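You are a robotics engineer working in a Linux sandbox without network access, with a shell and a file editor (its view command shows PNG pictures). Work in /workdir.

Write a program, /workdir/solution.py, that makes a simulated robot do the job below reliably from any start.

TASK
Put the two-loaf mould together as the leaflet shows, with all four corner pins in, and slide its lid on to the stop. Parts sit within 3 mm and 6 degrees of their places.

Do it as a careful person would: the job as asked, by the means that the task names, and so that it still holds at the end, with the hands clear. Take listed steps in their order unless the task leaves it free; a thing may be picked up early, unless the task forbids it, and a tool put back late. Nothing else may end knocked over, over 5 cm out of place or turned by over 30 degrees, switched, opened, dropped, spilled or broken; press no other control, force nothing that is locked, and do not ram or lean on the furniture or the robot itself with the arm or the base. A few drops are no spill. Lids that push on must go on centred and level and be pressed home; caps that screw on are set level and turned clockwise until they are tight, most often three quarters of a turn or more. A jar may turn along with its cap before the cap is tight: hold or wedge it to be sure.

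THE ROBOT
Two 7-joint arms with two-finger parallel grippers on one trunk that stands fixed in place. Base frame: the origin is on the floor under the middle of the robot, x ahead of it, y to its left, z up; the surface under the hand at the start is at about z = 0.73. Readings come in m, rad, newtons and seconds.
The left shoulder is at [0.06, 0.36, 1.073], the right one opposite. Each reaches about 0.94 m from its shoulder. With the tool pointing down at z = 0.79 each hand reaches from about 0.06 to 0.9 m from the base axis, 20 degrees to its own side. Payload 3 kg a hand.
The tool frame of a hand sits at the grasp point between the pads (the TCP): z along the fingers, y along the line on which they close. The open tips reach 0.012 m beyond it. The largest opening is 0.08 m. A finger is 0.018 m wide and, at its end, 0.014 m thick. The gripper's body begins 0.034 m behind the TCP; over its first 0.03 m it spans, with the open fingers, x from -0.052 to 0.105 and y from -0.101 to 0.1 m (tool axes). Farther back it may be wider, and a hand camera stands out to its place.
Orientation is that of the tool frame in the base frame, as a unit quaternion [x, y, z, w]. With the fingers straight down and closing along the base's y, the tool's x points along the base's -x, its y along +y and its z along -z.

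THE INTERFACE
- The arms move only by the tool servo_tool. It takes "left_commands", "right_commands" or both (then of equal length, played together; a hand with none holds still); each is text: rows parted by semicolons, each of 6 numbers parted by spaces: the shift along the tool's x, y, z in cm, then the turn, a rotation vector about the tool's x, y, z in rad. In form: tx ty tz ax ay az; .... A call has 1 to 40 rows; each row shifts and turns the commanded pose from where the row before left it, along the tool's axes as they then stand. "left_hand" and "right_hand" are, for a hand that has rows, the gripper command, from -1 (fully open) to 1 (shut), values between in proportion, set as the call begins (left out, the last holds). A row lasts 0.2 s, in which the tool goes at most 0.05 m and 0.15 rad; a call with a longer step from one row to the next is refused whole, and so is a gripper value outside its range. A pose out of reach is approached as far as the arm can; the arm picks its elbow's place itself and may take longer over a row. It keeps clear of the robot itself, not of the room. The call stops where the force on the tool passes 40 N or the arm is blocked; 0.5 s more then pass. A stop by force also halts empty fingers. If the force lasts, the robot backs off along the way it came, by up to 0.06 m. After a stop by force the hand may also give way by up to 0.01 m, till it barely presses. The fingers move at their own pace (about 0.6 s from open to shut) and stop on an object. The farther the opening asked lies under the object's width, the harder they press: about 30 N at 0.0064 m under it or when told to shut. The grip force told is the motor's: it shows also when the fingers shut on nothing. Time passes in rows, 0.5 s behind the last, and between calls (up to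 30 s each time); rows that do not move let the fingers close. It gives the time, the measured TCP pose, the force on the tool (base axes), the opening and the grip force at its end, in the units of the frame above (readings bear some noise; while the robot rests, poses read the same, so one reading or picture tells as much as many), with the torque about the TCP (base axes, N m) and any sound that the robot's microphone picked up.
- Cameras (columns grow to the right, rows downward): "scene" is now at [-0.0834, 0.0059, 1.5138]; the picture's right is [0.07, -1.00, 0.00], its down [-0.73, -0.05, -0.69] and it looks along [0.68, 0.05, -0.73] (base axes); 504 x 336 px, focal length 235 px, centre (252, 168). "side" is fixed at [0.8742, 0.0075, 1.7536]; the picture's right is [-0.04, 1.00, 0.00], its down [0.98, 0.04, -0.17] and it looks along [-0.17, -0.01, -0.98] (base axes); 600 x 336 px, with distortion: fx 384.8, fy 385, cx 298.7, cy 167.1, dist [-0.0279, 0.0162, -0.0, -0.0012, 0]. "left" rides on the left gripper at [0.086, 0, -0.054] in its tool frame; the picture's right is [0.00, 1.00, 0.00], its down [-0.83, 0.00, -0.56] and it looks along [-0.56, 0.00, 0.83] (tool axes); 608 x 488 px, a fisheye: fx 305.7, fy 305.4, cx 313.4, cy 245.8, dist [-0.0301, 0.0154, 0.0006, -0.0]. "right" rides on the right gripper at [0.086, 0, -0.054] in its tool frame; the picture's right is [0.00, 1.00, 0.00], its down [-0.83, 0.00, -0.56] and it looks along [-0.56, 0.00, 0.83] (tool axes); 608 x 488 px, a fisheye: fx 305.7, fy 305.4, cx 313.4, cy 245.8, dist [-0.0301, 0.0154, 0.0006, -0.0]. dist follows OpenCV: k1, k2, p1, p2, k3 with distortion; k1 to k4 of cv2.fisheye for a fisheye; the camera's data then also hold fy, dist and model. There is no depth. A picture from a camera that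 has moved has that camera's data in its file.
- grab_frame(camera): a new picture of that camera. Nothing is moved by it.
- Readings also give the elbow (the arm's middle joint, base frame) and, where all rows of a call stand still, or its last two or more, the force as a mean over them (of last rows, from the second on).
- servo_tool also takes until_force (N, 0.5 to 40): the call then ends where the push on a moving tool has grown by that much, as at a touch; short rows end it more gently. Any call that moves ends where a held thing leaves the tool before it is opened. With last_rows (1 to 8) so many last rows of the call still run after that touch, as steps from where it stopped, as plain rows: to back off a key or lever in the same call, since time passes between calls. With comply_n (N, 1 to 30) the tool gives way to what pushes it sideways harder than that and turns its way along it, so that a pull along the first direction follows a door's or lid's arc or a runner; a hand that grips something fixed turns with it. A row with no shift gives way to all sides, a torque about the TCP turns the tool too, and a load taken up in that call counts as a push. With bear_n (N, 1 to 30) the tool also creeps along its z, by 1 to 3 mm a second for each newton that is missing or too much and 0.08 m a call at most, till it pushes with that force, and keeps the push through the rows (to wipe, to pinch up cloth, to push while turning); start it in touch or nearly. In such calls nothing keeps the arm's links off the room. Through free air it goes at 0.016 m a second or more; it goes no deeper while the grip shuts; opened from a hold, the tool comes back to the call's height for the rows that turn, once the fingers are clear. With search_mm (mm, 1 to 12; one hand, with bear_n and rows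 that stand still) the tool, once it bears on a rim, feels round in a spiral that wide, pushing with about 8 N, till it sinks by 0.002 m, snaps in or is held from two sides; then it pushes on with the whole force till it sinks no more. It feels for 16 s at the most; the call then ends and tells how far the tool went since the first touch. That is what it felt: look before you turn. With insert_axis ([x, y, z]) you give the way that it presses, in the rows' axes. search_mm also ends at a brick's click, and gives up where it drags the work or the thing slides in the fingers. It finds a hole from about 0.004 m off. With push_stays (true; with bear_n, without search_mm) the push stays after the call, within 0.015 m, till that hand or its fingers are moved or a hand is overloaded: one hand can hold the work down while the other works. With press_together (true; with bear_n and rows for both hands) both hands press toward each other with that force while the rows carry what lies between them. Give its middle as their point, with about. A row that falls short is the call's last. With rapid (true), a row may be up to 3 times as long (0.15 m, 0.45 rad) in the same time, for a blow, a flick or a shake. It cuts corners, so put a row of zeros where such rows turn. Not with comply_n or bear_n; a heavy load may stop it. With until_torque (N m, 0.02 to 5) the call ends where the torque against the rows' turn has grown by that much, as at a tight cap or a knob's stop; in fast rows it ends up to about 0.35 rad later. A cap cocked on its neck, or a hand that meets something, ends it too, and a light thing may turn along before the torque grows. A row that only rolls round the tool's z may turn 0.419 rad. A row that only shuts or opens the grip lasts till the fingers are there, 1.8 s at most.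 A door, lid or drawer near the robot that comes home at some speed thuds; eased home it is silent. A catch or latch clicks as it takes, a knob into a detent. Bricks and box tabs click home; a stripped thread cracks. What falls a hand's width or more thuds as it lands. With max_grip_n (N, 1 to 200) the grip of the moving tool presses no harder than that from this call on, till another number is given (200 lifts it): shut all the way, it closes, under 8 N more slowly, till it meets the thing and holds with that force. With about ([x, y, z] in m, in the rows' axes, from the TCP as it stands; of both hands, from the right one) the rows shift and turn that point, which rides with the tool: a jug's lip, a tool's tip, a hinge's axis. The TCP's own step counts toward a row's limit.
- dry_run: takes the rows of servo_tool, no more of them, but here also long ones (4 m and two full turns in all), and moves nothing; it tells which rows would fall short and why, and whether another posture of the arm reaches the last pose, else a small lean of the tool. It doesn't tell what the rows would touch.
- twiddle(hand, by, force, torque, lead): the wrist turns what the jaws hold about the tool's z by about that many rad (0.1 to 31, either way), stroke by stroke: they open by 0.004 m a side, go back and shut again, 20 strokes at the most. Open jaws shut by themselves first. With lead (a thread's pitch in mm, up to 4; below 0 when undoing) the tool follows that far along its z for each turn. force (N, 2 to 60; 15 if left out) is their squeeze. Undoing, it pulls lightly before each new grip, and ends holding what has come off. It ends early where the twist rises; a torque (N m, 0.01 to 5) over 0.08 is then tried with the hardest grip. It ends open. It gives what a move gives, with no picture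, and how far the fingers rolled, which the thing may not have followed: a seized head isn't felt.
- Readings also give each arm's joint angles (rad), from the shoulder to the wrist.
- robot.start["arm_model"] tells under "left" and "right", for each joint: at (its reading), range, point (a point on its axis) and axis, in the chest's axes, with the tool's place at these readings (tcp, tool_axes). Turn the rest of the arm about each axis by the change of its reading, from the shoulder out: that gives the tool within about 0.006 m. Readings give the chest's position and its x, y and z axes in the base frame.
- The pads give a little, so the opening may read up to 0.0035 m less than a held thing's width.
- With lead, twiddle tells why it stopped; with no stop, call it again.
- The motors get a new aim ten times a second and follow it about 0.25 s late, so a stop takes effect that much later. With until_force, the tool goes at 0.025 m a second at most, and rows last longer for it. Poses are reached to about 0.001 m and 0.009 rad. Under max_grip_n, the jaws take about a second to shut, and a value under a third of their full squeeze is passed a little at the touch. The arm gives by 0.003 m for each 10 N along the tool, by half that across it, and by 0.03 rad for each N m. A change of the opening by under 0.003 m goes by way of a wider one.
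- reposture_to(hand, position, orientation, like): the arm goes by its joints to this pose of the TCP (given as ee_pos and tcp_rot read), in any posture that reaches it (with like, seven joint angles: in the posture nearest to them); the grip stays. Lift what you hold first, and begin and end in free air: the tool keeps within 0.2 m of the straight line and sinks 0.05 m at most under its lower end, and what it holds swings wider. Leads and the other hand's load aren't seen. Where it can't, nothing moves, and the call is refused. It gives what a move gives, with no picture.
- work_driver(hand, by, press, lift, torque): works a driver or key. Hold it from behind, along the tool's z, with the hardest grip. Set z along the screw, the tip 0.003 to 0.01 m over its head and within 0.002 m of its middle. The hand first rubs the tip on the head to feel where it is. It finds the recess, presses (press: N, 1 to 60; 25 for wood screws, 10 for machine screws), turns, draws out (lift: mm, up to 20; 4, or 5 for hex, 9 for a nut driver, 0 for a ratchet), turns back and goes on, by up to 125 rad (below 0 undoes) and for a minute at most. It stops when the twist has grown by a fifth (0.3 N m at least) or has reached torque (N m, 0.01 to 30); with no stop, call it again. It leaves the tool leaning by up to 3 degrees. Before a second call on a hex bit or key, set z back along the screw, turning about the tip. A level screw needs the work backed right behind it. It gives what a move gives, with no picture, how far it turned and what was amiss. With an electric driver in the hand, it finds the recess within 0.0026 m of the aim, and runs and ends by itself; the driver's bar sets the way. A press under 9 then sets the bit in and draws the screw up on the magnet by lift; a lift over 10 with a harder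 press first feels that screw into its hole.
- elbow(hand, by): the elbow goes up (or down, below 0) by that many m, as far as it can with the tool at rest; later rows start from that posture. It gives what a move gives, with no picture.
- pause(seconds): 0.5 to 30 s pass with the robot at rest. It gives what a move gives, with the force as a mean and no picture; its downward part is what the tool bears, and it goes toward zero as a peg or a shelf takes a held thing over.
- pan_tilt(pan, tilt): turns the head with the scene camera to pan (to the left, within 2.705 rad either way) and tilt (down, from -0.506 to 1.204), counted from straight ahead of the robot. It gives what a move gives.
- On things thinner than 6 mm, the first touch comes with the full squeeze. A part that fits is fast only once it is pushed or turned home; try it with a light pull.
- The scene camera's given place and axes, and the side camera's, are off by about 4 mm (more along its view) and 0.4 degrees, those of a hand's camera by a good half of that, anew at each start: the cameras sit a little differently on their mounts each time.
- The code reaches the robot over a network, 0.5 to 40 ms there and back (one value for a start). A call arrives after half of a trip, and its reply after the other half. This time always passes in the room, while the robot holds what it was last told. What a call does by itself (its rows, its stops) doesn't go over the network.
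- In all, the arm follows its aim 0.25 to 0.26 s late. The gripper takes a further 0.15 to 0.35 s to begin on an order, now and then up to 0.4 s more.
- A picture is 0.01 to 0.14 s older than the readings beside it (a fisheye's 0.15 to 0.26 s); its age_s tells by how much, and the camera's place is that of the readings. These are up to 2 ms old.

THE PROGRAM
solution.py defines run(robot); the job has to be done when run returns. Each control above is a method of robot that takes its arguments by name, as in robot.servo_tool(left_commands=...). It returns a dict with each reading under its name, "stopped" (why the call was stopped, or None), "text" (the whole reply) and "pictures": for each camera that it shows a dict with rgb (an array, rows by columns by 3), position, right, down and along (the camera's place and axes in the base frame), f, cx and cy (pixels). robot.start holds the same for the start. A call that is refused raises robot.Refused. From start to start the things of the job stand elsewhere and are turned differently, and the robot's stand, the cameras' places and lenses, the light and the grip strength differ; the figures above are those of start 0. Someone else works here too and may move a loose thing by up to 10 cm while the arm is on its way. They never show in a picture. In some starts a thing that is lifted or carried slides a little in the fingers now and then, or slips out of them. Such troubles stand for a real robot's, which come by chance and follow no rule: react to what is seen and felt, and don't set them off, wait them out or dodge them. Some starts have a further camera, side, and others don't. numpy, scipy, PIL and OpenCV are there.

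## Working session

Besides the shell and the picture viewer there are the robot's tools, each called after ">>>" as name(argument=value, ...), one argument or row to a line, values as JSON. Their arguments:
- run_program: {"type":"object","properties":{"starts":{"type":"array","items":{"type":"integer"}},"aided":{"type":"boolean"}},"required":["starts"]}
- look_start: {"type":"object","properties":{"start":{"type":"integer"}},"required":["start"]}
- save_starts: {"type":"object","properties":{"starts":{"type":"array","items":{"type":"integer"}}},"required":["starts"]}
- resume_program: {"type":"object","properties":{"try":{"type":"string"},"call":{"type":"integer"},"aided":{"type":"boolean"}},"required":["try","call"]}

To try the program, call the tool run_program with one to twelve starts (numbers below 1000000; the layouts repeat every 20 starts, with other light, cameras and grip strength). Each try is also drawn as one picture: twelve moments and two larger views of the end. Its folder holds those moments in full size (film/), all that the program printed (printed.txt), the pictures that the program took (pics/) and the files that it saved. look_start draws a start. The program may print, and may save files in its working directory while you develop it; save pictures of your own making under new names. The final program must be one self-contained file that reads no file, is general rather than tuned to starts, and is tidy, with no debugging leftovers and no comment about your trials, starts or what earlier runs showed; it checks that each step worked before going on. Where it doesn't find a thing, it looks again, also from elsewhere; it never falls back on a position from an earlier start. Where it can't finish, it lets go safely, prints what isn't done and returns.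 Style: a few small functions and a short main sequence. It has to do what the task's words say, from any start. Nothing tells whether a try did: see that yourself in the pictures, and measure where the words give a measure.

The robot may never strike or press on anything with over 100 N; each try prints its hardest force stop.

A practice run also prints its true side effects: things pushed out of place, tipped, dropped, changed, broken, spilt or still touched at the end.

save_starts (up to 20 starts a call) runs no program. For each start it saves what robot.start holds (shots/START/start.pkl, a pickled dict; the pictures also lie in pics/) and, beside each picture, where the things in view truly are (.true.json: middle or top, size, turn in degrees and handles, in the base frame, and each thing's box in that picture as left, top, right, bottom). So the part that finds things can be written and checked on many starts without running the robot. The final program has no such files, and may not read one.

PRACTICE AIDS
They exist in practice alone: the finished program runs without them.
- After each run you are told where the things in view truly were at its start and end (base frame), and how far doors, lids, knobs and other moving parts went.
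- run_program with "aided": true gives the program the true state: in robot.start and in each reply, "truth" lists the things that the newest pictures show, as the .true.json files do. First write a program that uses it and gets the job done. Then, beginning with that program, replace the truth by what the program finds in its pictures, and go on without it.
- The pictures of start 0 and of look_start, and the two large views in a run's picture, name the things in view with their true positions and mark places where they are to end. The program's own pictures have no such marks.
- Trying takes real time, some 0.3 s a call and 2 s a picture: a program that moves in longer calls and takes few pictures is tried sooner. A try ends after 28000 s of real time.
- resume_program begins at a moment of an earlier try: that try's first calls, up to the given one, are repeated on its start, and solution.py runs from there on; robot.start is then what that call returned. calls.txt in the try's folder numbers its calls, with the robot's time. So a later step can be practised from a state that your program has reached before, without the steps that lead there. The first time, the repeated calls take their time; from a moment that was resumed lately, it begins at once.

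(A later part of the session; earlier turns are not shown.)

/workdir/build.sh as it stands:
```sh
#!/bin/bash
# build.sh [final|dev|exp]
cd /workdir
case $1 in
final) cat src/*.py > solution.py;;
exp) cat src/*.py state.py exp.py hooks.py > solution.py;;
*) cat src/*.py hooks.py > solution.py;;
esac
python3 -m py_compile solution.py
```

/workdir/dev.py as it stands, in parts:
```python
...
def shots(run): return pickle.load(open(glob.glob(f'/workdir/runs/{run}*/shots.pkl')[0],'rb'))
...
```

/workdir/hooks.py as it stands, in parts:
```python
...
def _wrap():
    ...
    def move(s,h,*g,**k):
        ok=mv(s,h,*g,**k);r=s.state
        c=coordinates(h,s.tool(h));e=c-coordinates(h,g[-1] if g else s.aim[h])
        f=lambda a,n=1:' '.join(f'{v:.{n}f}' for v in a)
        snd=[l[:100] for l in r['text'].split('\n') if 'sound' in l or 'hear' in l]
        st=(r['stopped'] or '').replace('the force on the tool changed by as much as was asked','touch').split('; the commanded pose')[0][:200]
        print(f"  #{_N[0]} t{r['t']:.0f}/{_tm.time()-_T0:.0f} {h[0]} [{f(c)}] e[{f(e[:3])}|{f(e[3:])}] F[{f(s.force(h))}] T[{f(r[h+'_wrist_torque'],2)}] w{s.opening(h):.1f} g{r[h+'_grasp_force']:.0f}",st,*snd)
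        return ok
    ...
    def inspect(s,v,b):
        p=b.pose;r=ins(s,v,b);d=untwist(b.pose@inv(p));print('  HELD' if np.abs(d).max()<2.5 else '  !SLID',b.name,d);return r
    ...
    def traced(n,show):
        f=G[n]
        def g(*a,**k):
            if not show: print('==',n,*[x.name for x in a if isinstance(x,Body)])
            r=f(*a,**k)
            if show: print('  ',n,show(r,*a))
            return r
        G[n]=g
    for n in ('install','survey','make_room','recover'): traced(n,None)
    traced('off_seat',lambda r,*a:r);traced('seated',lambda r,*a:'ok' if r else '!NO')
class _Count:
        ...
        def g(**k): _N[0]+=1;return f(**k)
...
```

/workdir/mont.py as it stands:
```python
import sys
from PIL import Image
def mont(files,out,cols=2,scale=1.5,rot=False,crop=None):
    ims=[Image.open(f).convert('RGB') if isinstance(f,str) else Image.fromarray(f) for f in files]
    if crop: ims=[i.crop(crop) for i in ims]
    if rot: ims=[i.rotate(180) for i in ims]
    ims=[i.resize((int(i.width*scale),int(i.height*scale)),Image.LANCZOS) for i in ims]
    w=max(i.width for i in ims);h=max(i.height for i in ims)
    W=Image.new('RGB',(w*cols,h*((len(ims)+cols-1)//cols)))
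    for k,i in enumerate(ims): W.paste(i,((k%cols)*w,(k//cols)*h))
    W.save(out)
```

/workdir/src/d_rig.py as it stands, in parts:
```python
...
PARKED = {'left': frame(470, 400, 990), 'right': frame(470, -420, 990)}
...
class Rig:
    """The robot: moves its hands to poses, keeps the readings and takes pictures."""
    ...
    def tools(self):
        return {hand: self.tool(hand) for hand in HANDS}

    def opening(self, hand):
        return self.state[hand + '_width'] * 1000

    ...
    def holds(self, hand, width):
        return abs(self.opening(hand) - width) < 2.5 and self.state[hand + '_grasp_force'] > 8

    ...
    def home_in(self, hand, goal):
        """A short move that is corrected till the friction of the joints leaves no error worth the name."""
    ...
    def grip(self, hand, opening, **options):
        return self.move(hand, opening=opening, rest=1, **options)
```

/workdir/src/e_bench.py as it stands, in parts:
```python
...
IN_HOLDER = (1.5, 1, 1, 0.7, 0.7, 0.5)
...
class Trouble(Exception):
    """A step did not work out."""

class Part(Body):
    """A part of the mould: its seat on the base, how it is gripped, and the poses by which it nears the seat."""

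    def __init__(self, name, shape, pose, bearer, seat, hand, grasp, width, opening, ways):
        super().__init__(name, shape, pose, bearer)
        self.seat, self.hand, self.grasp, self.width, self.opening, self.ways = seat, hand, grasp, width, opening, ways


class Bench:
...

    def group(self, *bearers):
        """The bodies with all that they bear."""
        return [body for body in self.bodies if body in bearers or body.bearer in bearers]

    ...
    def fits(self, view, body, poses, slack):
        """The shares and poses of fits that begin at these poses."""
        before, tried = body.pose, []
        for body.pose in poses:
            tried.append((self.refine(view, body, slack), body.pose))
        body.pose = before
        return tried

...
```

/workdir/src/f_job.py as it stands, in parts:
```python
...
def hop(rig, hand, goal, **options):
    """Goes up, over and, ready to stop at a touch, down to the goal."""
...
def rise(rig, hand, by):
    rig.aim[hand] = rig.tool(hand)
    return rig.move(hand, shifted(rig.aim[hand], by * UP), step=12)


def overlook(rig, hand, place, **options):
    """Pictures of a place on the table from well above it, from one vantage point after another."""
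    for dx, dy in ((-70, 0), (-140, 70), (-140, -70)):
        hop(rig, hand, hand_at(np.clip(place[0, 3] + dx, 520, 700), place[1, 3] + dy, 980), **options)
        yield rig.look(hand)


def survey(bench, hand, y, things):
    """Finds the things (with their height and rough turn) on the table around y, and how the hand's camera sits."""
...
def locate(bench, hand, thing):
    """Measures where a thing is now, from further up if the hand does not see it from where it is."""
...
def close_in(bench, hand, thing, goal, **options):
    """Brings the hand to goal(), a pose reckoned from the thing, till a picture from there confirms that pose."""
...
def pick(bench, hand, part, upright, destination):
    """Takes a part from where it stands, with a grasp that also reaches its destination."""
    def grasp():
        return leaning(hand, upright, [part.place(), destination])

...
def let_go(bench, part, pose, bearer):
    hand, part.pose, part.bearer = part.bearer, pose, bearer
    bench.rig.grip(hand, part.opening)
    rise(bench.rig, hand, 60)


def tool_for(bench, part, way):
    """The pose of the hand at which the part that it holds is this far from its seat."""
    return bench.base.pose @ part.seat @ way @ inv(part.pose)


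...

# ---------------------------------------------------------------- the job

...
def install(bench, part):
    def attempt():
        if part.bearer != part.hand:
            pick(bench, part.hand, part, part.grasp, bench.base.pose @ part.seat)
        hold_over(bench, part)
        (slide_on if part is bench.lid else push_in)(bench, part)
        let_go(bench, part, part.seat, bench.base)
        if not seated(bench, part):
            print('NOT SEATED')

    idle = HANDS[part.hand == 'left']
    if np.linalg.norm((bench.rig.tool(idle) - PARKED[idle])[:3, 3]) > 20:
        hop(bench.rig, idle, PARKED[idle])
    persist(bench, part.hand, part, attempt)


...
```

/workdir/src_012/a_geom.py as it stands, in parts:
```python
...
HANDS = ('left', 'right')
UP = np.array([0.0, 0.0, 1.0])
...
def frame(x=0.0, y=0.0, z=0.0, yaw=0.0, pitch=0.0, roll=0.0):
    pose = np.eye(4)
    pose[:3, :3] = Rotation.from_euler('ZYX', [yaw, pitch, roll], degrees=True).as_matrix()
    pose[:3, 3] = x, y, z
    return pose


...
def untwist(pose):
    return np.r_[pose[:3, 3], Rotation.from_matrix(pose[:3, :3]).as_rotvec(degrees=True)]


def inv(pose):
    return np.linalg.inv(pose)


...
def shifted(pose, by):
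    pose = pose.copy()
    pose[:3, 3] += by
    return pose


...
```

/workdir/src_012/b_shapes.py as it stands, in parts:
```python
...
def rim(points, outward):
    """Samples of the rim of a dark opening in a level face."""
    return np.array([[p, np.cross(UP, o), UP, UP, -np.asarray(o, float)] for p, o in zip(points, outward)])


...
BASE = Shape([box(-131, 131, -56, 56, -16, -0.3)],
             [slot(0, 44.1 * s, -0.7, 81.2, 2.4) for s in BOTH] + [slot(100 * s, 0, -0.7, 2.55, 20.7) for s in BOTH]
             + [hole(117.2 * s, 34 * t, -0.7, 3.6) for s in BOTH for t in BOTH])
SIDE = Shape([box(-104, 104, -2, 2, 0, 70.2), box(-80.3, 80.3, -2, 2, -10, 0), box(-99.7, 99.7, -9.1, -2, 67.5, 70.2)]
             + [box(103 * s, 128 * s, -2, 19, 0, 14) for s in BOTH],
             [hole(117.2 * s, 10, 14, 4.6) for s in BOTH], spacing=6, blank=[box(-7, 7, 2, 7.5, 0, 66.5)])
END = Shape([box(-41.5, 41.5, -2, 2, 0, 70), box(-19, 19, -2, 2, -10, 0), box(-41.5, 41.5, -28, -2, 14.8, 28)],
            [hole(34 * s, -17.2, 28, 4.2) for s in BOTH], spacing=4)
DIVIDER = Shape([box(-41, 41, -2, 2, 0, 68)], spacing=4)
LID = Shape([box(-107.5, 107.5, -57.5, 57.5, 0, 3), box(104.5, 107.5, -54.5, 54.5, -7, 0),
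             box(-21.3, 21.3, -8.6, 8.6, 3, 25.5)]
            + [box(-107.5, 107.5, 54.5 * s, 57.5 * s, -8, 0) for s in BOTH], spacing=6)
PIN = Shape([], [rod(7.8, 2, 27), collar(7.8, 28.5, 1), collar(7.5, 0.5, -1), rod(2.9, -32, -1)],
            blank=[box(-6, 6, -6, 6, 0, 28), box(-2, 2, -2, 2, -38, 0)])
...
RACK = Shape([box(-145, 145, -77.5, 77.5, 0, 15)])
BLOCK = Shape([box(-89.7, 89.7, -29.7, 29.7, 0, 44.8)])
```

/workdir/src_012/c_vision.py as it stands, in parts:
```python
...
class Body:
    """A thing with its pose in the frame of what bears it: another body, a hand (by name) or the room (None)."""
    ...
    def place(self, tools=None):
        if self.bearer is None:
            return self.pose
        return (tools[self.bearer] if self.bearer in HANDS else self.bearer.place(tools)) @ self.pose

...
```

```bash
cd /workdir; for s in 0 2 9; do grep -n -B9 -A1 '!TROUBLE' runs/014_start$s/printed.txt | cut -c1-330; tail -n 12 runs/014_start$s/printed.txt | grep -v '^ *$' | tail -4; echo; done;  grep -n -B6 -A12 '!TROUBLE' runs/014_start6/printed.txt | cut -c1-230; grep -A8 'far side' runs/014_start[02]/printed.txt | grep -E 'HELD|SLID'
```

```text
199-  #132 t230/450 r [704.0 -279.6 851.6 1.1 -0.1 0.2] e[1.1 -1.0 -0.4|-0.1 -0.1 0.2] F[0.2 0.0 -0.2] T[0.00 0.00 0.02] w32.2 g0 
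200-  shot 17 right #134
201-      TRUE white nozzle [657. 535. 750.] yaw -90.0 tilt 90
202-    refine pin holder 0.90 [ 0.62  0.43  0.    0.    0.   -0.01] -> [ 771.   -276.74    1.23]
203-  #135 t233/456 r [704.5 -279.3 821.7 1.1 -0.1 0.2] e[1.0 -1.1 -0.3|-0.1 -0.1 0.2] F[-0.2 0.1 0.5] T[0.01 0.00 0.02] w32.2 g0 
204-  #136 t234/457 r [703.6 -278.4 822.0 1.1 -0.1 0.2] e[0.1 -0.2 0.0|-0.1 -0.1 0.2] F[1.1 -0.2 -0.1] T[0.01 -0.03 -0.04] w32.2 g0 
205-  #137 t236/460 r [703.7 -278.3 792.1 1.1 -0.1 0.2] e[0.2 -0.1 0.1|-0.1 -0.1 0.2] F[0.1 -0.1 -0.3] T[0.00 0.01 -0.02] w32.2 g0 
206-  #138 t237/462 r [703.7 -278.1 792.3 1.1 -0.1 0.2] e[0.2 0.1 0.3|-0.1 -0.1 0.2] F[-0.2 0.1 -0.2] T[0.00 0.01 -0.02] w15.4 g30 
207-  #139 t239/465 r [703.8 -279.1 837.4 1.1 -0.1 0.2] e[0.3 -0.9 0.4|-0.1 -0.1 0.2] F[0.0 -0.2 -0.3] T[0.01 0.04 0.02] w0.0 g23 
208:  !TROUBLE the pin 1 did not come along
209-== recover pin 1
  File "solution.py", line 734, in recover
    raise RuntimeError('lost')
RuntimeError: lost
  shot 18 right #141

289-  #193 t329/652 r [850.3 -309.6 907.4 7.5 -1.6 -0.3] e[-0.6 -0.9 -2.6|-0.3 0.4 -0.3] F[-0.4 0.0 0.3] T[0.01 -0.01 -0.02] w32.6 g0 
290-  #194 t332/654 r [851.4 -308.0 852.8 7.6 -2.2 0.1] e[0.5 0.7 0.8|-0.2 -0.2 0.1] F[0.1 1.5 -0.4] T[-0.01 -0.01 0.02] w32.6 g0 
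291-  shot 26 right #196
292-    refine pin holder 0.90 [-0.14  0.03  0.    0.    0.   -0.16] -> [ 783.85 -317.77    7.57]
293-  #197 t335/659 r [850.8 -307.9 822.2 7.6 -2.2 0.1] e[0.0 1.0 0.2|-0.0 -0.2 0.1] F[0.8 0.1 0.1] T[0.01 0.00 0.01] w32.6 g0 
294-  #198 t336/660 r [850.9 -309.0 822.3 7.6 -2.2 0.1] e[0.1 -0.1 0.3|-0.0 -0.2 0.1] F[-0.8 -1.0 -0.3] T[-0.03 0.00 0.02] w32.6 g0 
295-  #199 t338/661 r [850.8 -308.7 792.4 7.6 -2.2 0.1] e[0.0 0.2 0.4|-0.0 -0.2 0.1] F[0.1 -0.2 0.2] T[0.03 -0.03 -0.02] w32.6 g0 
296-  #200 t339/663 r [850.8 -308.8 792.2 7.6 -2.2 0.1] e[0.0 0.1 0.2|-0.0 -0.2 0.1] F[-1.2 0.4 -0.5] T[0.01 -0.02 0.02] w15.4 g27 
297-  #201 t340/665 r [850.5 -308.3 837.0 7.6 -2.2 0.1] e[-0.3 0.6 0.0|-0.0 -0.2 0.1] F[0.2 -0.3 -0.4] T[0.01 -0.01 0.01] w0.1 g19 
298:  !TROUBLE the pin 4 did not come along
299-== recover pin 4
  File "solution.py", line 734, in recover
    raise RuntimeError('lost')
RuntimeError: lost
  shot 27 right #203

121-  #83 t149/306 l [665.2 135.0 861.6 -168.1 -0.2 0.1] e[-1.0 1.6 -1.0|0.2 -0.2 0.1] F[0.2 -0.4 0.2] T[0.03 0.00 0.01] w19.8 g0 
122-  shot 11 left #85
123-    refine rack 0.84 [-0.53  0.6   0.    0.    0.    0.13] -> [749.47 192.06  11.83]
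124-  #86 t152/312 l [664.4 134.6 832.2 -168.2 -0.2 0.1] e[-1.3 1.0 -0.4|-0.0 -0.2 0.1] F[1.8 -0.2 -0.1] T[-0.01 0.00 0.03] w19.8 g0 
125-  #87 t153/313 l [664.1 133.8 832.1 -168.1 -0.2 0.1] e[-1.6 0.2 -0.5|0.1 -0.2 0.1] F[0.6 1.0 1.0] T[0.02 0.00 0.03] w19.8 g0 
126-  #88 t154/313 l [665.5 133.2 832.8 -168.1 0.4 -0.3] e[-0.2 -0.4 0.2|0.1 0.4 -0.3] F[-0.1 0.4 -0.7] T[0.00 0.03 0.05] w19.8 g0 
127-  #89 t156/316 l [666.1 133.7 803.0 -168.2 0.4 -0.3] e[0.4 0.1 0.4|-0.0 0.4 -0.3] F[-0.4 -0.2 -0.9] T[0.00 0.01 0.04] w19.8 g0 
128-  #90 t157/318 l [666.1 133.8 803.0 -168.2 0.4 -0.3] e[0.4 0.2 0.4|-0.0 0.4 -0.3] F[-0.6 0.3 0.1] T[-0.05 -0.02 0.00] w3.6 g40 
129-  #91 t158/322 l [665.9 133.2 845.6 -168.2 0.4 -0.3] e[0.2 -0.4 -2.0|-0.0 0.4 -0.3] F[-0.1 -0.8 -0.5] T[0.00 0.01 0.00] w0.0 g31 
130:  !TROUBLE the left end did not come along
131-== recover left end
    raise RuntimeError('lost')
RuntimeError: lost
  shot 12 left #93
      TRUE short mould end [676.  80. 749.] yaw 12.0 tilt 90

348-  shot 34 right #242
349-    refine lid 0.67 [ 2.39  0.9   0.    0.    0.   -0.11] -> [762.9  -32.39 -90.11]
350-  #243 t418/810 r [761.2 -33.0 788.1 180.0 -0.1 -0.1] e[-1.7 -0.6 0.6|0.1 -0.1 -0.1] F[-0.1 0.2 0.3] T[-0.02 -0.04 -0.01] w62.5 g0 
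351-  #244 t419/811 r [762.4 -32.9 788.2 180.0 -0.1 -0.1] e[-0.5 -0.5 0.7|0.1 -0.1 -0.1] F[0.0 0.3 0.7] T[0.02 0.01 0.02] w62.5 g0 
352-  #245 t421/813 r [762.2 -32.7 758.2 180.1 -0.1 -0.1] e[-0.7 -0.3 0.7|0.2 -0.1 -0.1] F[0.3 -0.4 0.0] T[0.00 0.05 0.02] w62.5 g0 
353-  #246 t422/815 r [762.3 -32.9 758.3 179.7 -0.1 -0.1] e[-0.6 -0.5 0.8|-0.2 -0.1 -0.1] F[0.2 0.0 0.0] T[0.00 -0.01 -0.04] w0.0 g29 
354:  !TROUBLE the lid was missed
355-== recover lid
356-  #247 t424/816 r [762.3 -32.9 758.3 179.7 -0.1 -0.1] e[-0.6 -0.5 0.8|-0.2 -0.1 -0.1] F[-0.6 0.0 0.2] T[0.03 0.02 0.03] w62.1 g0 
357-  #248 t425/817 r [762.3 -32.9 797.2 179.7 -0.1 -0.1] e[0.0 0.0 -1.1|0.0 0.0 0.0] F[-0.4 0.3 0.1] T[-0.02 0.01 0.00] w62.1 g0 
358-  #249 t427/819 r [762.9 -32.5 816.7 180.2 -0.1 -0.1] e[-0.0 -0.1 -0.8|0.3 -0.1 -0.1] F[0.3 -0.8 -0.1] T[0.00 0.02 0.00] w62.1 g0 
359-  shot 35 right #251
360-      TRUE black sliding lid [803. -97. 747.] yaw -90.0 tilt 0
361-    refine lid 0.06 [-4.31 -6.88  0.    0.    0.   -0.04] -> [756.03 -28.07 -90.16]
362-    refine lid 0.88 [1.23 0.84 0.   0.   0.   0.03] -> [802.74 -96.62 -90.08]
363-    refine lid 0.27 [ 0.71 -0.57  0.    0.    0.    2.86] -> [804.24 -96.02 -94.75]
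364-    refine lid 0.22 [ 0.74  0.26  0.    0.    0.   -2.86] -> [805.26 -96.08 -85.47]
365-    refine lid 0.11 [0.27 0.2  0.   0.   0.   0.23] -> [ 754.04  -89.69 -102.38]
366-  #252 t430/824 r [802.2 -94.9 910.9 180.3 1.9 -0.1] e[-0.5 1.7 0.9|0.4 -0.1 -0.1] F[-0.5 0.4 -0.4] T[-0.02 0.01 -0.03] w62.1 g0 
runs/014_start0/printed.txt:  HELD far side [ 0.3   0.03  0.23 -0.01 -0.03 -0.1 ]
runs/014_start2/printed.txt:  HELD far side [ 0.06  0.08  0.05 -0.   -0.02 -0.2 ]
```

```bash
cd /workdir; cat > t2.py <<'EOF'
from dev import *
S=shots('014_start9');ims=[]
for i in (11,12):
    ims.append(cv2.resize(np.clip(S[i]['pic']['rgb']*1.2,0,255).astype('u1'),None,fx=1.3,fy=1.3,interpolation=cv2.INTER_CUBIC))
cv2.imwrite('v/a.png',np.hstack(ims)[...,::-1])
t=S[12]['truth'];t=t['things'] if isinstance(t,dict) else t
print([x for x in t if 'end' in x['name']])
EOF
python3 t2.py; ls runs/014_start9/film
```

```text
[{'name': 'short mould end', 'centre': [0.676, 0.08, 0.749], 'size': [0.083, 0.03, 0.08], 'yaw': 12.0, 'tilt': 90, 'foot_top_z': [0.734, 0.764]}, {'name': 'short mould end', 'centre': [0.853, 0.159, 0.775], 'size': [0.083, 0.03, 0.08], 'yaw': 12.0, 'tilt': 0, 'foot_top_z': [0.735, 0.816]}]
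00_0s.png
01_11s.png
02_25s.png
03_43s.png
04_55s.png
05_66s.png
06_82s.png
07_93s.png
08_107s.png
09_128s.png
10_146s.png
11_160s.png
```

View /workdir/v/a.png

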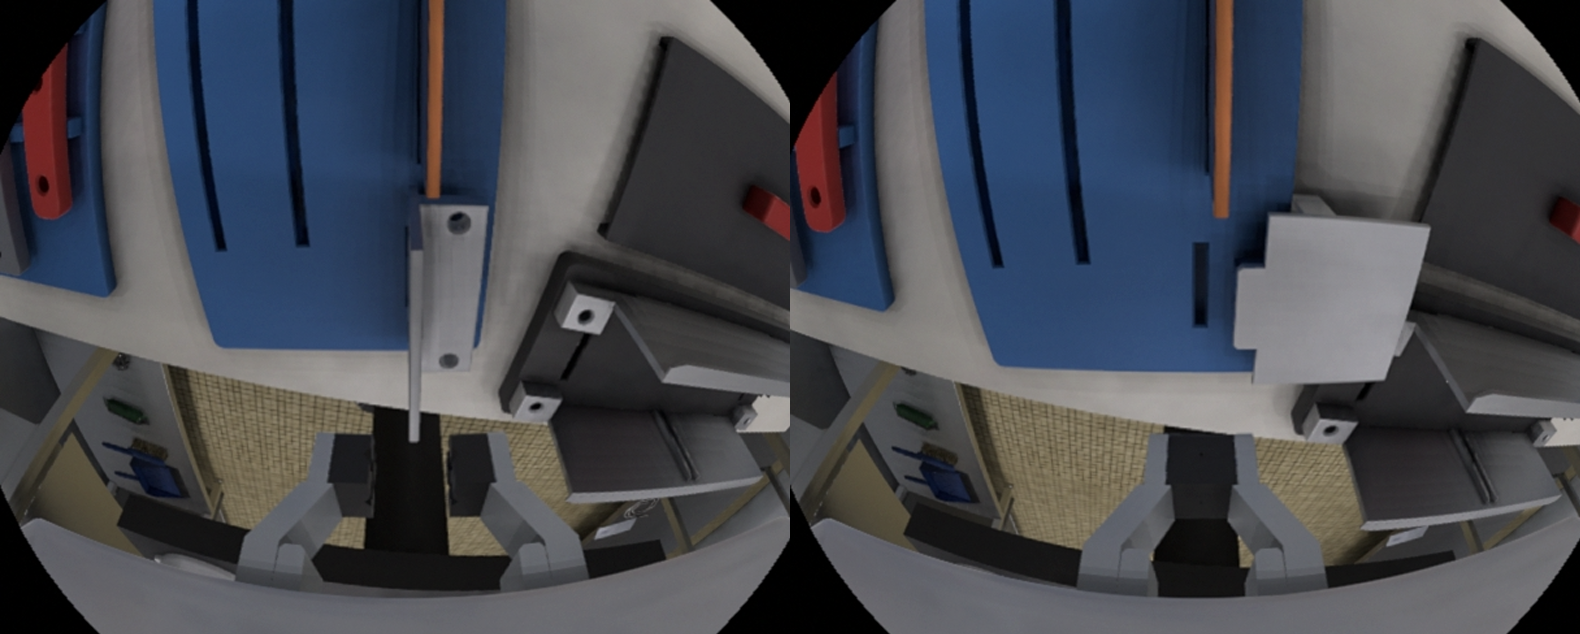

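```bash
cd /workdir; python3 - <<'EOF'
s=open('src/e_bench.py').read()
a=s.index('class Part(Body)');b=s.index('    def group')
s=s[:a]+'''class Seat(Body):
    """A place for a part on a bearer, with the poses by which the part nears it."""

    def __init__(self, bearer, pose, *ways):
        super().__init__('seat', None, pose, bearer)
        self.ways = ways


class Part(Body):
    """A part of the mould: its places in the holder and in the mould, and how it is gripped."""

    def __init__(self, name, shape, home, seat, hand, grasp, width, opening):
        super().__init__(name, shape, home.pose, home.bearer)
        self.home, self.seat, self.hand, self.grasp, self.width, self.opening = home, seat, hand, grasp, width, opening


class Bench:
    """The robot and what it knows of the things on the table."""

    def __init__(self, robot):
        self.rig = Rig(robot)
        base, rack, block = Body('base', BASE), Body('rack', RACK), Body('pin holder', BLOCK)
        low, high = frame(0, 0, 13), frame(0, 0, 41)
        between_sides = (frame(0, 15, 74, 15), frame(0, 15, 63, 15), frame(0, 15, 62), frame(0, 2, 45), frame(0, 2, 16), low)
        sides = [Part(name, SIDE, Seat(rack, frame(0, y, 15.6), low), Seat(base, frame(yaw=yaw) @ frame(0, -44), low),
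                      'left', frame(0, 2.5, 55, yaw), 9, 30)
                 for name, y, yaw in (('near side', 56, 0), ('far side', 12, 180))]
        ends = [Part(name, END, Seat(rack, frame(94 * s, -40, 15.6), low),
                     Seat(base, frame(100 * s, 0, 0, 90 * s), *between_sides), 'left', frame(x, 0, 57, 180), 4, 20)
                for name, s, x in (('left end', -1, 0), ('right end', 1, -18))]
        pins = [Part(f'pin {k + 1}', PIN, Seat(block, frame(45 * k - 67.5, 0, 45), high),
                     Seat(base, frame(117.2 * s, 34 * t, 28, 180), high), 'right', frame(0, 0, 17), 15.6, 32)
                for k, (s, t) in enumerate([(-1, 1), (-1, -1), (1, 1), (1, -1)])]
        divider = Part('divider', DIVIDER, Seat(rack, frame(0, -45, 5), low), Seat(base, frame(yaw=90), frame(0, 0, 73)),
                       'left', frame(0, 0, 55), 4, 20)
        self.lid = Part('lid', LID, Seat(None, None, low), Seat(base, frame(0, 0, 70), frame(220, 0, 5.3)),
                        'right', frame(0, 0, 19.5, -90), 44, 62)
        self.base, self.rack, self.block = base, rack, block
        self.parts = [*sides, *ends, *pins, divider, self.lid]
        self.bodies = [base, rack, block, *self.parts]

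'''+s[b:]
open('src/e_bench.py','w').write(s)

s=open('src/f_job.py').read()
a=s.index('def tool_for');b=s.index('# ---------------------------------------------------------------- the job')
s=s[:a]+'''def tool_for(part, seat, way):
    """The pose of the hand at which the part that it holds is this far from the seat."""
    return seat.place() @ way @ inv(part.pose)


def off_seat(rig, part, seat):
    return untwist(inv(seat.place()) @ part.place(rig.tools()))


def hold_over(bench, part, seat):
    """Brings the carried part to the start of its way into the seat."""
    view = close_in(bench, part.bearer, seat.bearer, lambda: shifted(tool_for(part, seat, seat.ways[0]), 15 * UP))
    bench.inspect(view, part)
    if not bench.rig.home_in(part.bearer, tool_for(part, seat, seat.ways[0])):
        raise Trouble(f'the {part.name} met something above its place')


def push_in(rig, part, seat):
    """Lowers the part into the seat, and stirs it with a light push where it lands on a rim."""
    def lead(*ways, **options):
        return rig.move(part.bearer, *[tool_for(part, seat, way) for way in ways], **options)

    if len(seat.ways) > 1 and not (lead(*seat.ways, step=5, until_force=15)
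                                   and rig.home_in(part.bearer, tool_for(part, seat, seat.ways[-1]))):
        raise Trouble(f'the {part.name} caught on its way down')
    for radius in (2, 3.5, None):
        lead(frame(0, 0, -3), step=3, until_force=20)
        height = off_seat(rig, part, seat)[2]
        if height < 1.5:
            return
        if radius:
            circle = [frame(radius * np.cos(a), radius * np.sin(a), height - 3) for a in np.arange(13) * np.pi / 6]
            lead(frame(0, 0, height - 3), *circle, frame(0, 0, height - 3), until_force=20)
    raise Trouble(f'the {part.name} did not go in')


def slide_on(rig, lid, seat):
    """Feels for the ends of the lips with the lid's hooks, sinks the lid onto the walls and slides it to its stop."""
    def lead(x, y, z, **options):
        rig.move(lid.bearer, tool_for(lid, seat, frame(x, y, z)), **options)
        return off_seat(rig, lid, seat)

    start, _, height = seat.ways[0][:3, 3]
    for y in (0, 1.5, -1.5, 0, 3, -3):
        rig.home_in(lid.bearer, tool_for(lid, seat, frame(start - 6, y, height)))
        x = lead(198, y, height, step=1.2, until_force=3)[0] + 1.5
        lead(x, y, height)
        z = lead(x, y, -3, step=1, until_force=2.5)[2] + 0.3
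        lead(x, y, z)
        if lead(185, y, z, step=2, until_force=5)[0] < 192:
            break
        lead(start - 6, y, z, step=5)
    else:
        raise Trouble('the lid did not find its way under the lips')
    if not any(lead(-6, y, z, step=5, until_force=9)[0] < 2 for _ in range(3)):
        raise Trouble('the lid stuck on its way')


def sits_in(bench, view, part, seat):
    """Whether the picture shows the part in the seat."""
    part.pose, part.bearer = seat.pose, seat.bearer
    share, pose = bench.fits(view, part, [seat.pose], IN_HOLDER)[0]
    off = untwist(inv(seat.pose) @ pose)
    return share > 0.45 and np.linalg.norm(off[:3]) < 2.5 and np.linalg.norm(off[3:]) < 3


def recover(bench, hand, part):
    rig = bench.rig
    if part.bearer == hand:
        if not rig.holds(hand, part.width):
            raise RuntimeError('lost')
        if part is bench.lid:
            raise RuntimeError('lid')
        rise(rig, hand, max(part.seat.ways[0][2, 3] + 15 - off_seat(rig, part, part.seat)[2], 1))
    else:
        rig.grip(hand, part.opening)
        rise(rig, hand, 40)


def persist(bench, hand, part, step):
    """Repeats a step with a part till it works."""
    for _ in range(4):
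        try:
            return step()
        except Trouble:
            recover(bench, hand, part)
    return step()


'''+s[b:]
a=s.index('    def attempt():');b=s.index("    idle = HANDS")
s=s[:a]+'''    def attempt():
        if part.bearer != part.hand:
            pick(bench, part.hand, part, part.grasp, part.seat.place())
        hold_over(bench, part, part.seat)
        (slide_on if part is bench.lid else push_in)(bench.rig, part, part.seat)
        let_go(bench, part, part.seat.pose, bench.base)
        sits_in(bench, locate(bench, part.hand, bench.base), part, part.seat)

'''+s[b:]
open('src/f_job.py','w').write(s)
s=open('hooks.py').read()
s=s.replace("traced('seated',","traced('sits_in',")
open('hooks.py','w').write(s)
EOF
cat > exp.py <<'EOF'

def run(robot):
    b=Bench(robot);rig=b.rig;h='left'
    hop(rig,'right',PARKED['right'])
    survey(b,h,140,{b.rack:(0,0)})
    parts=[b.parts[2],b.parts[8]];n=0
    for k in range(16):
        if not parts: break
        p=parts[k%len(parts)];g=p.grasp.copy();g[2,3]=44
        close_in(b,h,b.rack,lambda:shifted(p.place()@g,60*UP),opening=20) if k<2 else hop(rig,h,shifted(p.place()@g,45*UP))
        goal=p.place()@g
        rig.home_in(h,shifted(goal,42*UP));rig.move(h,goal,step=8);rig.grip(h,0,max_grip_n=100)
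        p.pose,p.bearer=inv(g),h;out=[]
        for z in ((45,110) if k%4<2 else (8,16,24,32,45,70,110)):
            rig.move(h,shifted(goal,z*UP),step=11);out.append(f'{z}:{rig.opening(h):.1f}')
            if not rig.holds(h,4): break
        if rig.holds(h,4):
            rig.move(h,shifted(goal,(0,-150,110)),shifted(goal,40*UP));out.append(f'carry:{rig.opening(h):.1f}')
        print('RES',k,p.name,*out,rig.state['stopped'])
        if rig.holds(h,4):
            hold_over(b,p,p.home);push_in(rig,p,p.home);let_go(b,p,p.home.pose,b.rack)
        else:
            rig.grip(h,20);p.pose,p.bearer=p.home.pose,b.rack
            hop(rig,h,shifted(goal,70*UP))
            ok=sits_in(b,locate(b,h,b.rack),p,p.home);print('RES   back in the slot',ok)
            if not ok:
                parts.remove(p)
                for v in overlook(rig,h,p.place(),opening=80): pass
EOF
./build.sh exp
```

```text
(no output)
```

>>> run_program(
  starts=[0,2,9,10,11,12],
  aided=true,
)

```text
start 0: the program ran to its end; ended at 66 s after 41 calls; force stops 0; side effects: mould divider is still touched; picture: runs/015_start0/film.png
truly, at the start (base frame, m): black mould base middle [0.834, -0.066, 0.738], turned -82.0 degrees; black sliding lid middle [0.628, -0.111, 0.747], turned -88.0 degrees; long mould side middle [0.738, 0.199, 0.776], turned -6.0 degrees; short mould end middle [0.637, 0.14, 0.775], turned -6.0 degrees; long mould side middle [0.743, 0.243, 0.776], turned -6.0 degrees; short mould end middle [0.824, 0.119, 0.775], turned -6.0 degrees; copper divider middle [0.731, 0.138, 0.769], turned -6.0 degrees; brass corner pin middle [0.703, -0.278, 0.771], turned -89.0 degrees; brass corner pin middle [0.748, -0.277, 0.771], turned -89.0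 degrees; brass corner pin middle [0.793, -0.276, 0.771], turned -89.0 degrees; brass corner pin middle [0.838, -0.275, 0.771], turned -89.0 degrees; pin holder middle [0.771, -0.277, 0.752], turned 1.0 degrees; red press bar middle [0.75, 0.338, 0.76], turned 0.0 degrees; slotted holder middle [0.736, 0.182, 0.745], turned -6.0 degrees; white nozzle middle [0.657, 0.48, 0.75], turned -90.0 degrees; grey clamp plate middle [0.75, 0.406, 0.76], turned 0.0 degrees
truly, at the end (base frame, m): black mould base middle [0.834, -0.066, 0.738], turned -82.0 degrees; black sliding lid middle [0.628, -0.111, 0.747], turned -88.0 degrees; long mould side middle [0.738, 0.199, 0.776], turned -6.0 degrees; short mould end middle [0.638, 0.14, 0.775], turned -6.0 degrees; long mould side middle [0.743, 0.243, 0.776], turned -6.0 degrees; short mould end middle [0.824, 0.119, 0.775], turned -6.0 degrees; copper divider middle [0.731, 0.137, 0.77], turned -6.0 degrees; brass corner pin middle [0.703, -0.278, 0.771], turned -89.0 degrees; brass corner pin middle [0.748, -0.277, 0.771], turned -89.0 degrees; brass corner pin middle [0.793, -0.276, 0.771], turned -89.0 degrees; brass corner pin middle [0.838, -0.275, 0.771], turned -89.0 degrees; slotted holder middle [0.736, 0.182, 0.745], turned -6.0 degrees; red press bar middle [0.75, 0.338, 0.76], turned 0.0 degrees; grey clamp plate middle [0.75, 0.406, 0.76], turned 0.0 degrees; ribbed drying board middle [0.75, 0.44, 0.742], turned -90.0 degrees; brass thumb nut middle [0.765, 0.48, 0.75], turned -90.0 degrees

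start 2: the program ran to its end; ended at 33 s after 21 calls; force stops 0; side effects: mould end1 is still touched; picture: runs/015_start2/film.png
truly, at the start (base frame, m): black mould base middle [0.816, -0.109, 0.738], turned -95.0 degrees; black sliding lid middle [0.659, -0.098, 0.747], turned -82.0 degrees; long mould side middle [0.737, 0.211, 0.776], turned -13.0 degrees; short mould end middle [0.629, 0.163, 0.775], turned -13.0 degrees; long mould side middle [0.747, 0.254, 0.776], turned -13.0 degrees; short mould end middle [0.813, 0.121, 0.775], turned -13.0 degrees; copper divider middle [0.723, 0.15, 0.769], turned -13.0 degrees; brass corner pin middle [0.717, -0.327, 0.771], turned -82.0 degrees; brass corner pin middle [0.762, -0.321, 0.771], turned -82.0 degrees; brass corner pin middle [0.806, -0.315, 0.771], turned -82.0 degrees; brass corner pin middle [0.851, -0.309, 0.771], turned -82.0 degrees; slotted holder middle [0.733, 0.194, 0.745], turned -13.0 degrees; red press bar middle [0.75, 0.338, 0.76], turned 0.0 degrees; pin holder middle [0.784, -0.318, 0.752], turned 8.0 degrees; grey clamp plate middle [0.75, 0.406, 0.76], turned 0.0 degrees; white nozzle middle [0.657, 0.48, 0.75], turned -90.0 degrees
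truly, at the end (base frame, m): black mould base middle [0.816, -0.109, 0.738], turned -95.0 degrees; black sliding lid middle [0.659, -0.098, 0.747], turned -82.0 degrees; long mould side middle [0.737, 0.211, 0.776], turned -13.0 degrees; short mould end middle [0.63, 0.164, 0.776], turned -13.0 degrees; long mould side middle [0.747, 0.254, 0.776], turned -13.0 degrees; short mould end middle [0.813, 0.121, 0.775], turned -13.0 degrees; copper divider middle [0.723, 0.15, 0.769], turned -13.0 degrees; brass corner pin middle [0.717, -0.327, 0.771], turned -82.0 degrees; brass corner pin middle [0.762, -0.321, 0.771], turned -82.0 degrees; brass corner pin middle [0.806, -0.315, 0.771], turned -82.0 degrees; brass corner pin middle [0.851, -0.309, 0.771], turned -82.0 degrees; slotted holder middle [0.733, 0.194, 0.745], turned -13.0 degrees; red press bar middle [0.75, 0.338, 0.76], turned 0.0 degrees; grey clamp plate middle [0.75, 0.406, 0.76], turned 0.0 degrees; ribbed drying board middle [0.75, 0.44, 0.742], turned -90.0 degrees; white nozzle middle [0.657, 0.48, 0.75], turned -90.0 degrees

start 9: the program ran to its end; ended at 140 s after 95 calls; force stops 0; side effects: mould divider is still touched; mould side1 is still touched; picture: runs/015_start9/film.png
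truly, at the start (base frame, m): black mould base middle [0.816, -0.075, 0.738], turned -84.0 degrees; black sliding lid middle [0.63, -0.051, 0.747], turned -93.0 degrees; long mould side middle [0.746, 0.208, 0.776], turned 12.0 degrees; short mould end middle [0.669, 0.121, 0.775], turned 12.0 degrees; long mould side middle [0.738, 0.251, 0.776], turned 12.0 degrees; short mould end middle [0.853, 0.159, 0.775], turned 12.0 degrees; copper divider middle [0.759, 0.148, 0.769], turned 12.0 degrees; brass corner pin middle [0.719, -0.298, 0.771], turned -78.0 degrees; brass corner pin middle [0.763, -0.289, 0.771], turned -78.0 degrees; brass corner pin middle [0.807, -0.28, 0.771], turned -78.0 degrees; brass corner pin middle [0.851, -0.271, 0.771], turned -78.0 degrees; red press bar middle [0.75, 0.338, 0.76], turned 0.0 degrees; slotted holder middle [0.75, 0.192, 0.745], turned 12.0 degrees; grey clamp plate middle [0.75, 0.406, 0.76], turned 0.0 degrees; white nozzle middle [0.657, 0.48, 0.75], turned -90.0 degrees; ribbed drying board middle [0.75, 0.44, 0.742], turned -90.0 degrees
truly, at the end (base frame, m): black mould base middle [0.816, -0.075, 0.738], turned -84.0 degrees; black sliding lid middle [0.63, -0.051, 0.747], turned -93.0 degrees; long mould side middle [0.746, 0.208, 0.776], turned 12.0 degrees; short mould end middle [0.67, 0.12, 0.775], turned 12.0 degrees; long mould side middle [0.738, 0.251, 0.776], turned 12.0 degrees; short mould end middle [0.854, 0.158, 0.775], turned 12.0 degrees; copper divider middle [0.76, 0.147, 0.769], turned 11.0 degrees; brass corner pin middle [0.719, -0.298, 0.771], turned -78.0 degrees; brass corner pin middle [0.763, -0.289, 0.771], turned -78.0 degrees; brass corner pin middle [0.807, -0.28, 0.771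], turned -78.0 degrees; brass corner pin middle [0.851, -0.271, 0.771], turned -78.0 degrees; slotted holder middle [0.751, 0.191, 0.745], turned 12.0 degrees; red press bar middle [0.75, 0.338, 0.76], turned 0.0 degrees; grey clamp plate middle [0.75, 0.406, 0.76], turned 0.0 degrees; ribbed drying board middle [0.75, 0.44, 0.742], turned -90.0 degrees; brass thumb nut middle [0.765, 0.48, 0.75], turned -90.0 degrees

start 10: the program ran to its end; ended at 73 s after 52 calls; force stops 0; side effects: mould divider is still touched; picture: runs/015_start10/film.png
truly, at the start (base frame, m): black mould base middle [0.815, -0.081, 0.738], turned -97.0 degrees; black sliding lid middle [0.647, -0.115, 0.747], turned -94.0 degrees; long mould side middle [0.811, 0.193, 0.776], turned 5.0 degrees; short mould end middle [0.723, 0.116, 0.775], turned 5.0 degrees; long mould side middle [0.808, 0.237, 0.776], turned 5.0 degrees; short mould end middle [0.911, 0.131, 0.775], turned 5.0 degrees; copper divider middle [0.816, 0.131, 0.769], turned 5.0 degrees; brass corner pin middle [0.621, -0.279, 0.771], turned -102.0 degrees; brass corner pin middle [0.665, -0.288, 0.771], turned -102.0 degrees; brass corner pin middle [0.709, -0.297, 0.771], turned -102.0 degrees; brass corner pin middle [0.753, -0.306, 0.771], turned -102.0 degrees; pin holder middle [0.687, -0.292, 0.752], turned -12.0 degrees; white nozzle middle [0.657, 0.535, 0.75], turned -90.0 degrees; white nozzle middle [0.657, 0.48, 0.75], turned -90.0 degrees; steel barrel middle [0.78, 0.925, 0.776], turned -90.0 degrees; brass thumb nut middle [0.765, 0.48, 0.75], turned -90.0 degrees
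truly, at the end (base frame, m): black mould base middle [0.815, -0.081, 0.738], turned -97.0 degrees; black sliding lid middle [0.647, -0.115, 0.747], turned -94.0 degrees; long mould side middle [0.812, 0.194, 0.776], turned 4.0 degrees; short mould end middle [0.723, 0.117, 0.775], turned 4.0 degrees; long mould side middle [0.808, 0.237, 0.776], turned 4.0 degrees; short mould end middle [0.911, 0.131, 0.775], turned 4.0 degrees; copper divider middle [0.813, 0.072, 0.865], turned 5.0 degrees; brass corner pin middle [0.621, -0.279, 0.771], turned -102.0 degrees; brass corner pin middle [0.665, -0.288, 0.771], turned -102.0 degrees; brass corner pin middle [0.709, -0.297, 0.771], turned -102.0 degrees; brass corner pin middle [0.753, -0.306, 0.771], turned -102.0 degrees; slotted holder middle [0.813, 0.176, 0.745], turned 4.0 degrees; red press bar middle [0.75, 0.338, 0.76], turned 0.0 degrees; pin holder middle [0.687, -0.292, 0.752], turned -12.0 degrees; loaf mould leaflet middle [1.092, -0.154, 0.863], turned -84.0 degrees; grey clamp plate middle [0.75, 0.406, 0.76], turned 0.0 degrees

start 11: the program ran to its end; ended at 137 s after 91 calls; force stops 2, the hardest at 40 N; side effects: mould divider is still touched; picture: runs/015_start11/film.png
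truly, at the start (base frame, m): black mould base middle [0.84, -0.095, 0.738], turned -74.0 degrees; black sliding lid middle [0.643, -0.118, 0.747], turned -80.0 degrees; long mould side middle [0.746, 0.222, 0.776], turned 1.0 degrees; short mould end middle [0.654, 0.151, 0.775], turned 1.0 degrees; long mould side middle [0.746, 0.266, 0.776], turned 1.0 degrees; short mould end middle [0.842, 0.154, 0.775], turned 1.0 degrees; copper divider middle [0.748, 0.16, 0.769], turned 1.0 degrees; brass corner pin middle [0.628, -0.33, 0.771], turned -89.0 degrees; brass corner pin middle [0.673, -0.33, 0.771], turned -89.0 degrees; brass corner pin middle [0.718, -0.329, 0.771], turned -89.0 degrees; brass corner pin middle [0.763, -0.329, 0.771], turned -89.0 degrees; slotted holder middle [0.747, 0.205, 0.745], turned 1.0 degrees; pin holder middle [0.695, -0.33, 0.752], turned 1.0 degrees; red press bar middle [0.75, 0.338, 0.76], turned 0.0 degrees; grey clamp plate middle [0.75, 0.406, 0.76], turned 0.0 degrees; white nozzle middle [0.657, 0.48, 0.75], turned -90.0 degrees
truly, at the end (base frame, m): black mould base middle [0.84, -0.095, 0.738], turned -74.0 degrees; black sliding lid middle [0.643, -0.118, 0.747], turned -80.0 degrees; long mould side middle [0.749, 0.222, 0.776], turned 1.0 degrees; short mould end middle [0.656, 0.151, 0.775], turned 1.0 degrees; long mould side middle [0.748, 0.266, 0.776], turned 1.0 degrees; short mould end middle [0.844, 0.154, 0.775], turned 1.0 degrees; copper divider middle [0.75, 0.16, 0.769], turned 1.0 degrees; brass corner pin middle [0.628, -0.33, 0.771], turned -89.0 degrees; brass corner pin middle [0.673, -0.33, 0.771], turned -89.0 degrees; brass corner pin middle [0.718, -0.329, 0.771], turned -89.0 degrees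; brass corner pin middle [0.763, -0.329, 0.771], turned -89.0 degrees; slotted holder middle [0.749, 0.205, 0.745], turned 1.0 degrees; red press bar middle [0.75, 0.338, 0.76], turned 0.0 degrees; grey clamp plate middle [0.75, 0.406, 0.76], turned 0.0 degrees; ribbed drying board middle [0.75, 0.44, 0.742], turned -90.0 degrees; brass thumb nut middle [0.765, 0.48, 0.75], turned -90.0 degrees

start 12: the program ran to its end; ended at 70 s after 51 calls; force stops 0; side effects: mould divider is still touched; picture: runs/015_start12/film.png
truly, at the start (base frame, m): black mould base middle [0.811, -0.074, 0.738], turned -94.0 degrees; black sliding lid middle [0.658, -0.075, 0.747], turned -95.0 degrees; long mould side middle [0.81, 0.219, 0.776], turned 6.0 degrees; short mould end middle [0.723, 0.14, 0.775], turned 6.0 degrees; long mould side middle [0.805, 0.263, 0.776], turned 6.0 degrees; short mould end middle [0.91, 0.158, 0.775], turned 6.0 degrees; copper divider middle [0.816, 0.157, 0.769], turned 6.0 degrees; brass corner pin middle [0.756, -0.278, 0.771], turned -100.0 degrees; brass corner pin middle [0.8, -0.286, 0.771], turned -100.0 degrees; brass corner pin middle [0.845, -0.294, 0.771], turned -100.0 degrees; brass corner pin middle [0.889, -0.301, 0.771], turned -100.0 degrees; red press bar middle [0.75, 0.338, 0.76], turned 0.0 degrees; grey clamp plate middle [0.75, 0.406, 0.76], turned 0.0 degrees; slotted holder middle [0.811, 0.202, 0.745], turned 6.0 degrees; white nozzle middle [0.657, 0.48, 0.75], turned -90.0 degrees; ribbed drying board middle [0.75, 0.44, 0.742], turned -90.0 degrees
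truly, at the end (base frame, m): black mould base middle [0.811, -0.074, 0.738], turned -94.0 degrees; black sliding lid middle [0.658, -0.075, 0.747], turned -95.0 degrees; long mould side middle [0.81, 0.219, 0.776], turned 6.0 degrees; short mould end middle [0.723, 0.14, 0.775], turned 6.0 degrees; long mould side middle [0.805, 0.263, 0.776], turned 6.0 degrees; short mould end middle [0.91, 0.159, 0.775], turned 6.0 degrees; copper divider middle [0.813, 0.075, 0.864], turned 6.0 degrees; brass corner pin middle [0.756, -0.278, 0.771], turned -100.0 degrees; brass corner pin middle [0.8, -0.286, 0.771], turned -100.0 degrees; brass corner pin middle [0.845, -0.294, 0.771], turned -100.0 degrees; brass corner pin middle [0.889, -0.301, 0.771], turned -100.0 degrees; slotted holder middle [0.811, 0.202, 0.745], turned 6.0 degrees; red press bar middle [0.75, 0.338, 0.76], turned 0.0 degrees; loaf mould leaflet middle [1.126, 0.009, 0.863], turned -90.0 degrees; grey clamp plate middle [0.75, 0.406, 0.76], turned 0.0 degrees; pin holder middle [0.823, -0.29, 0.752], turned -10.0 degrees
```

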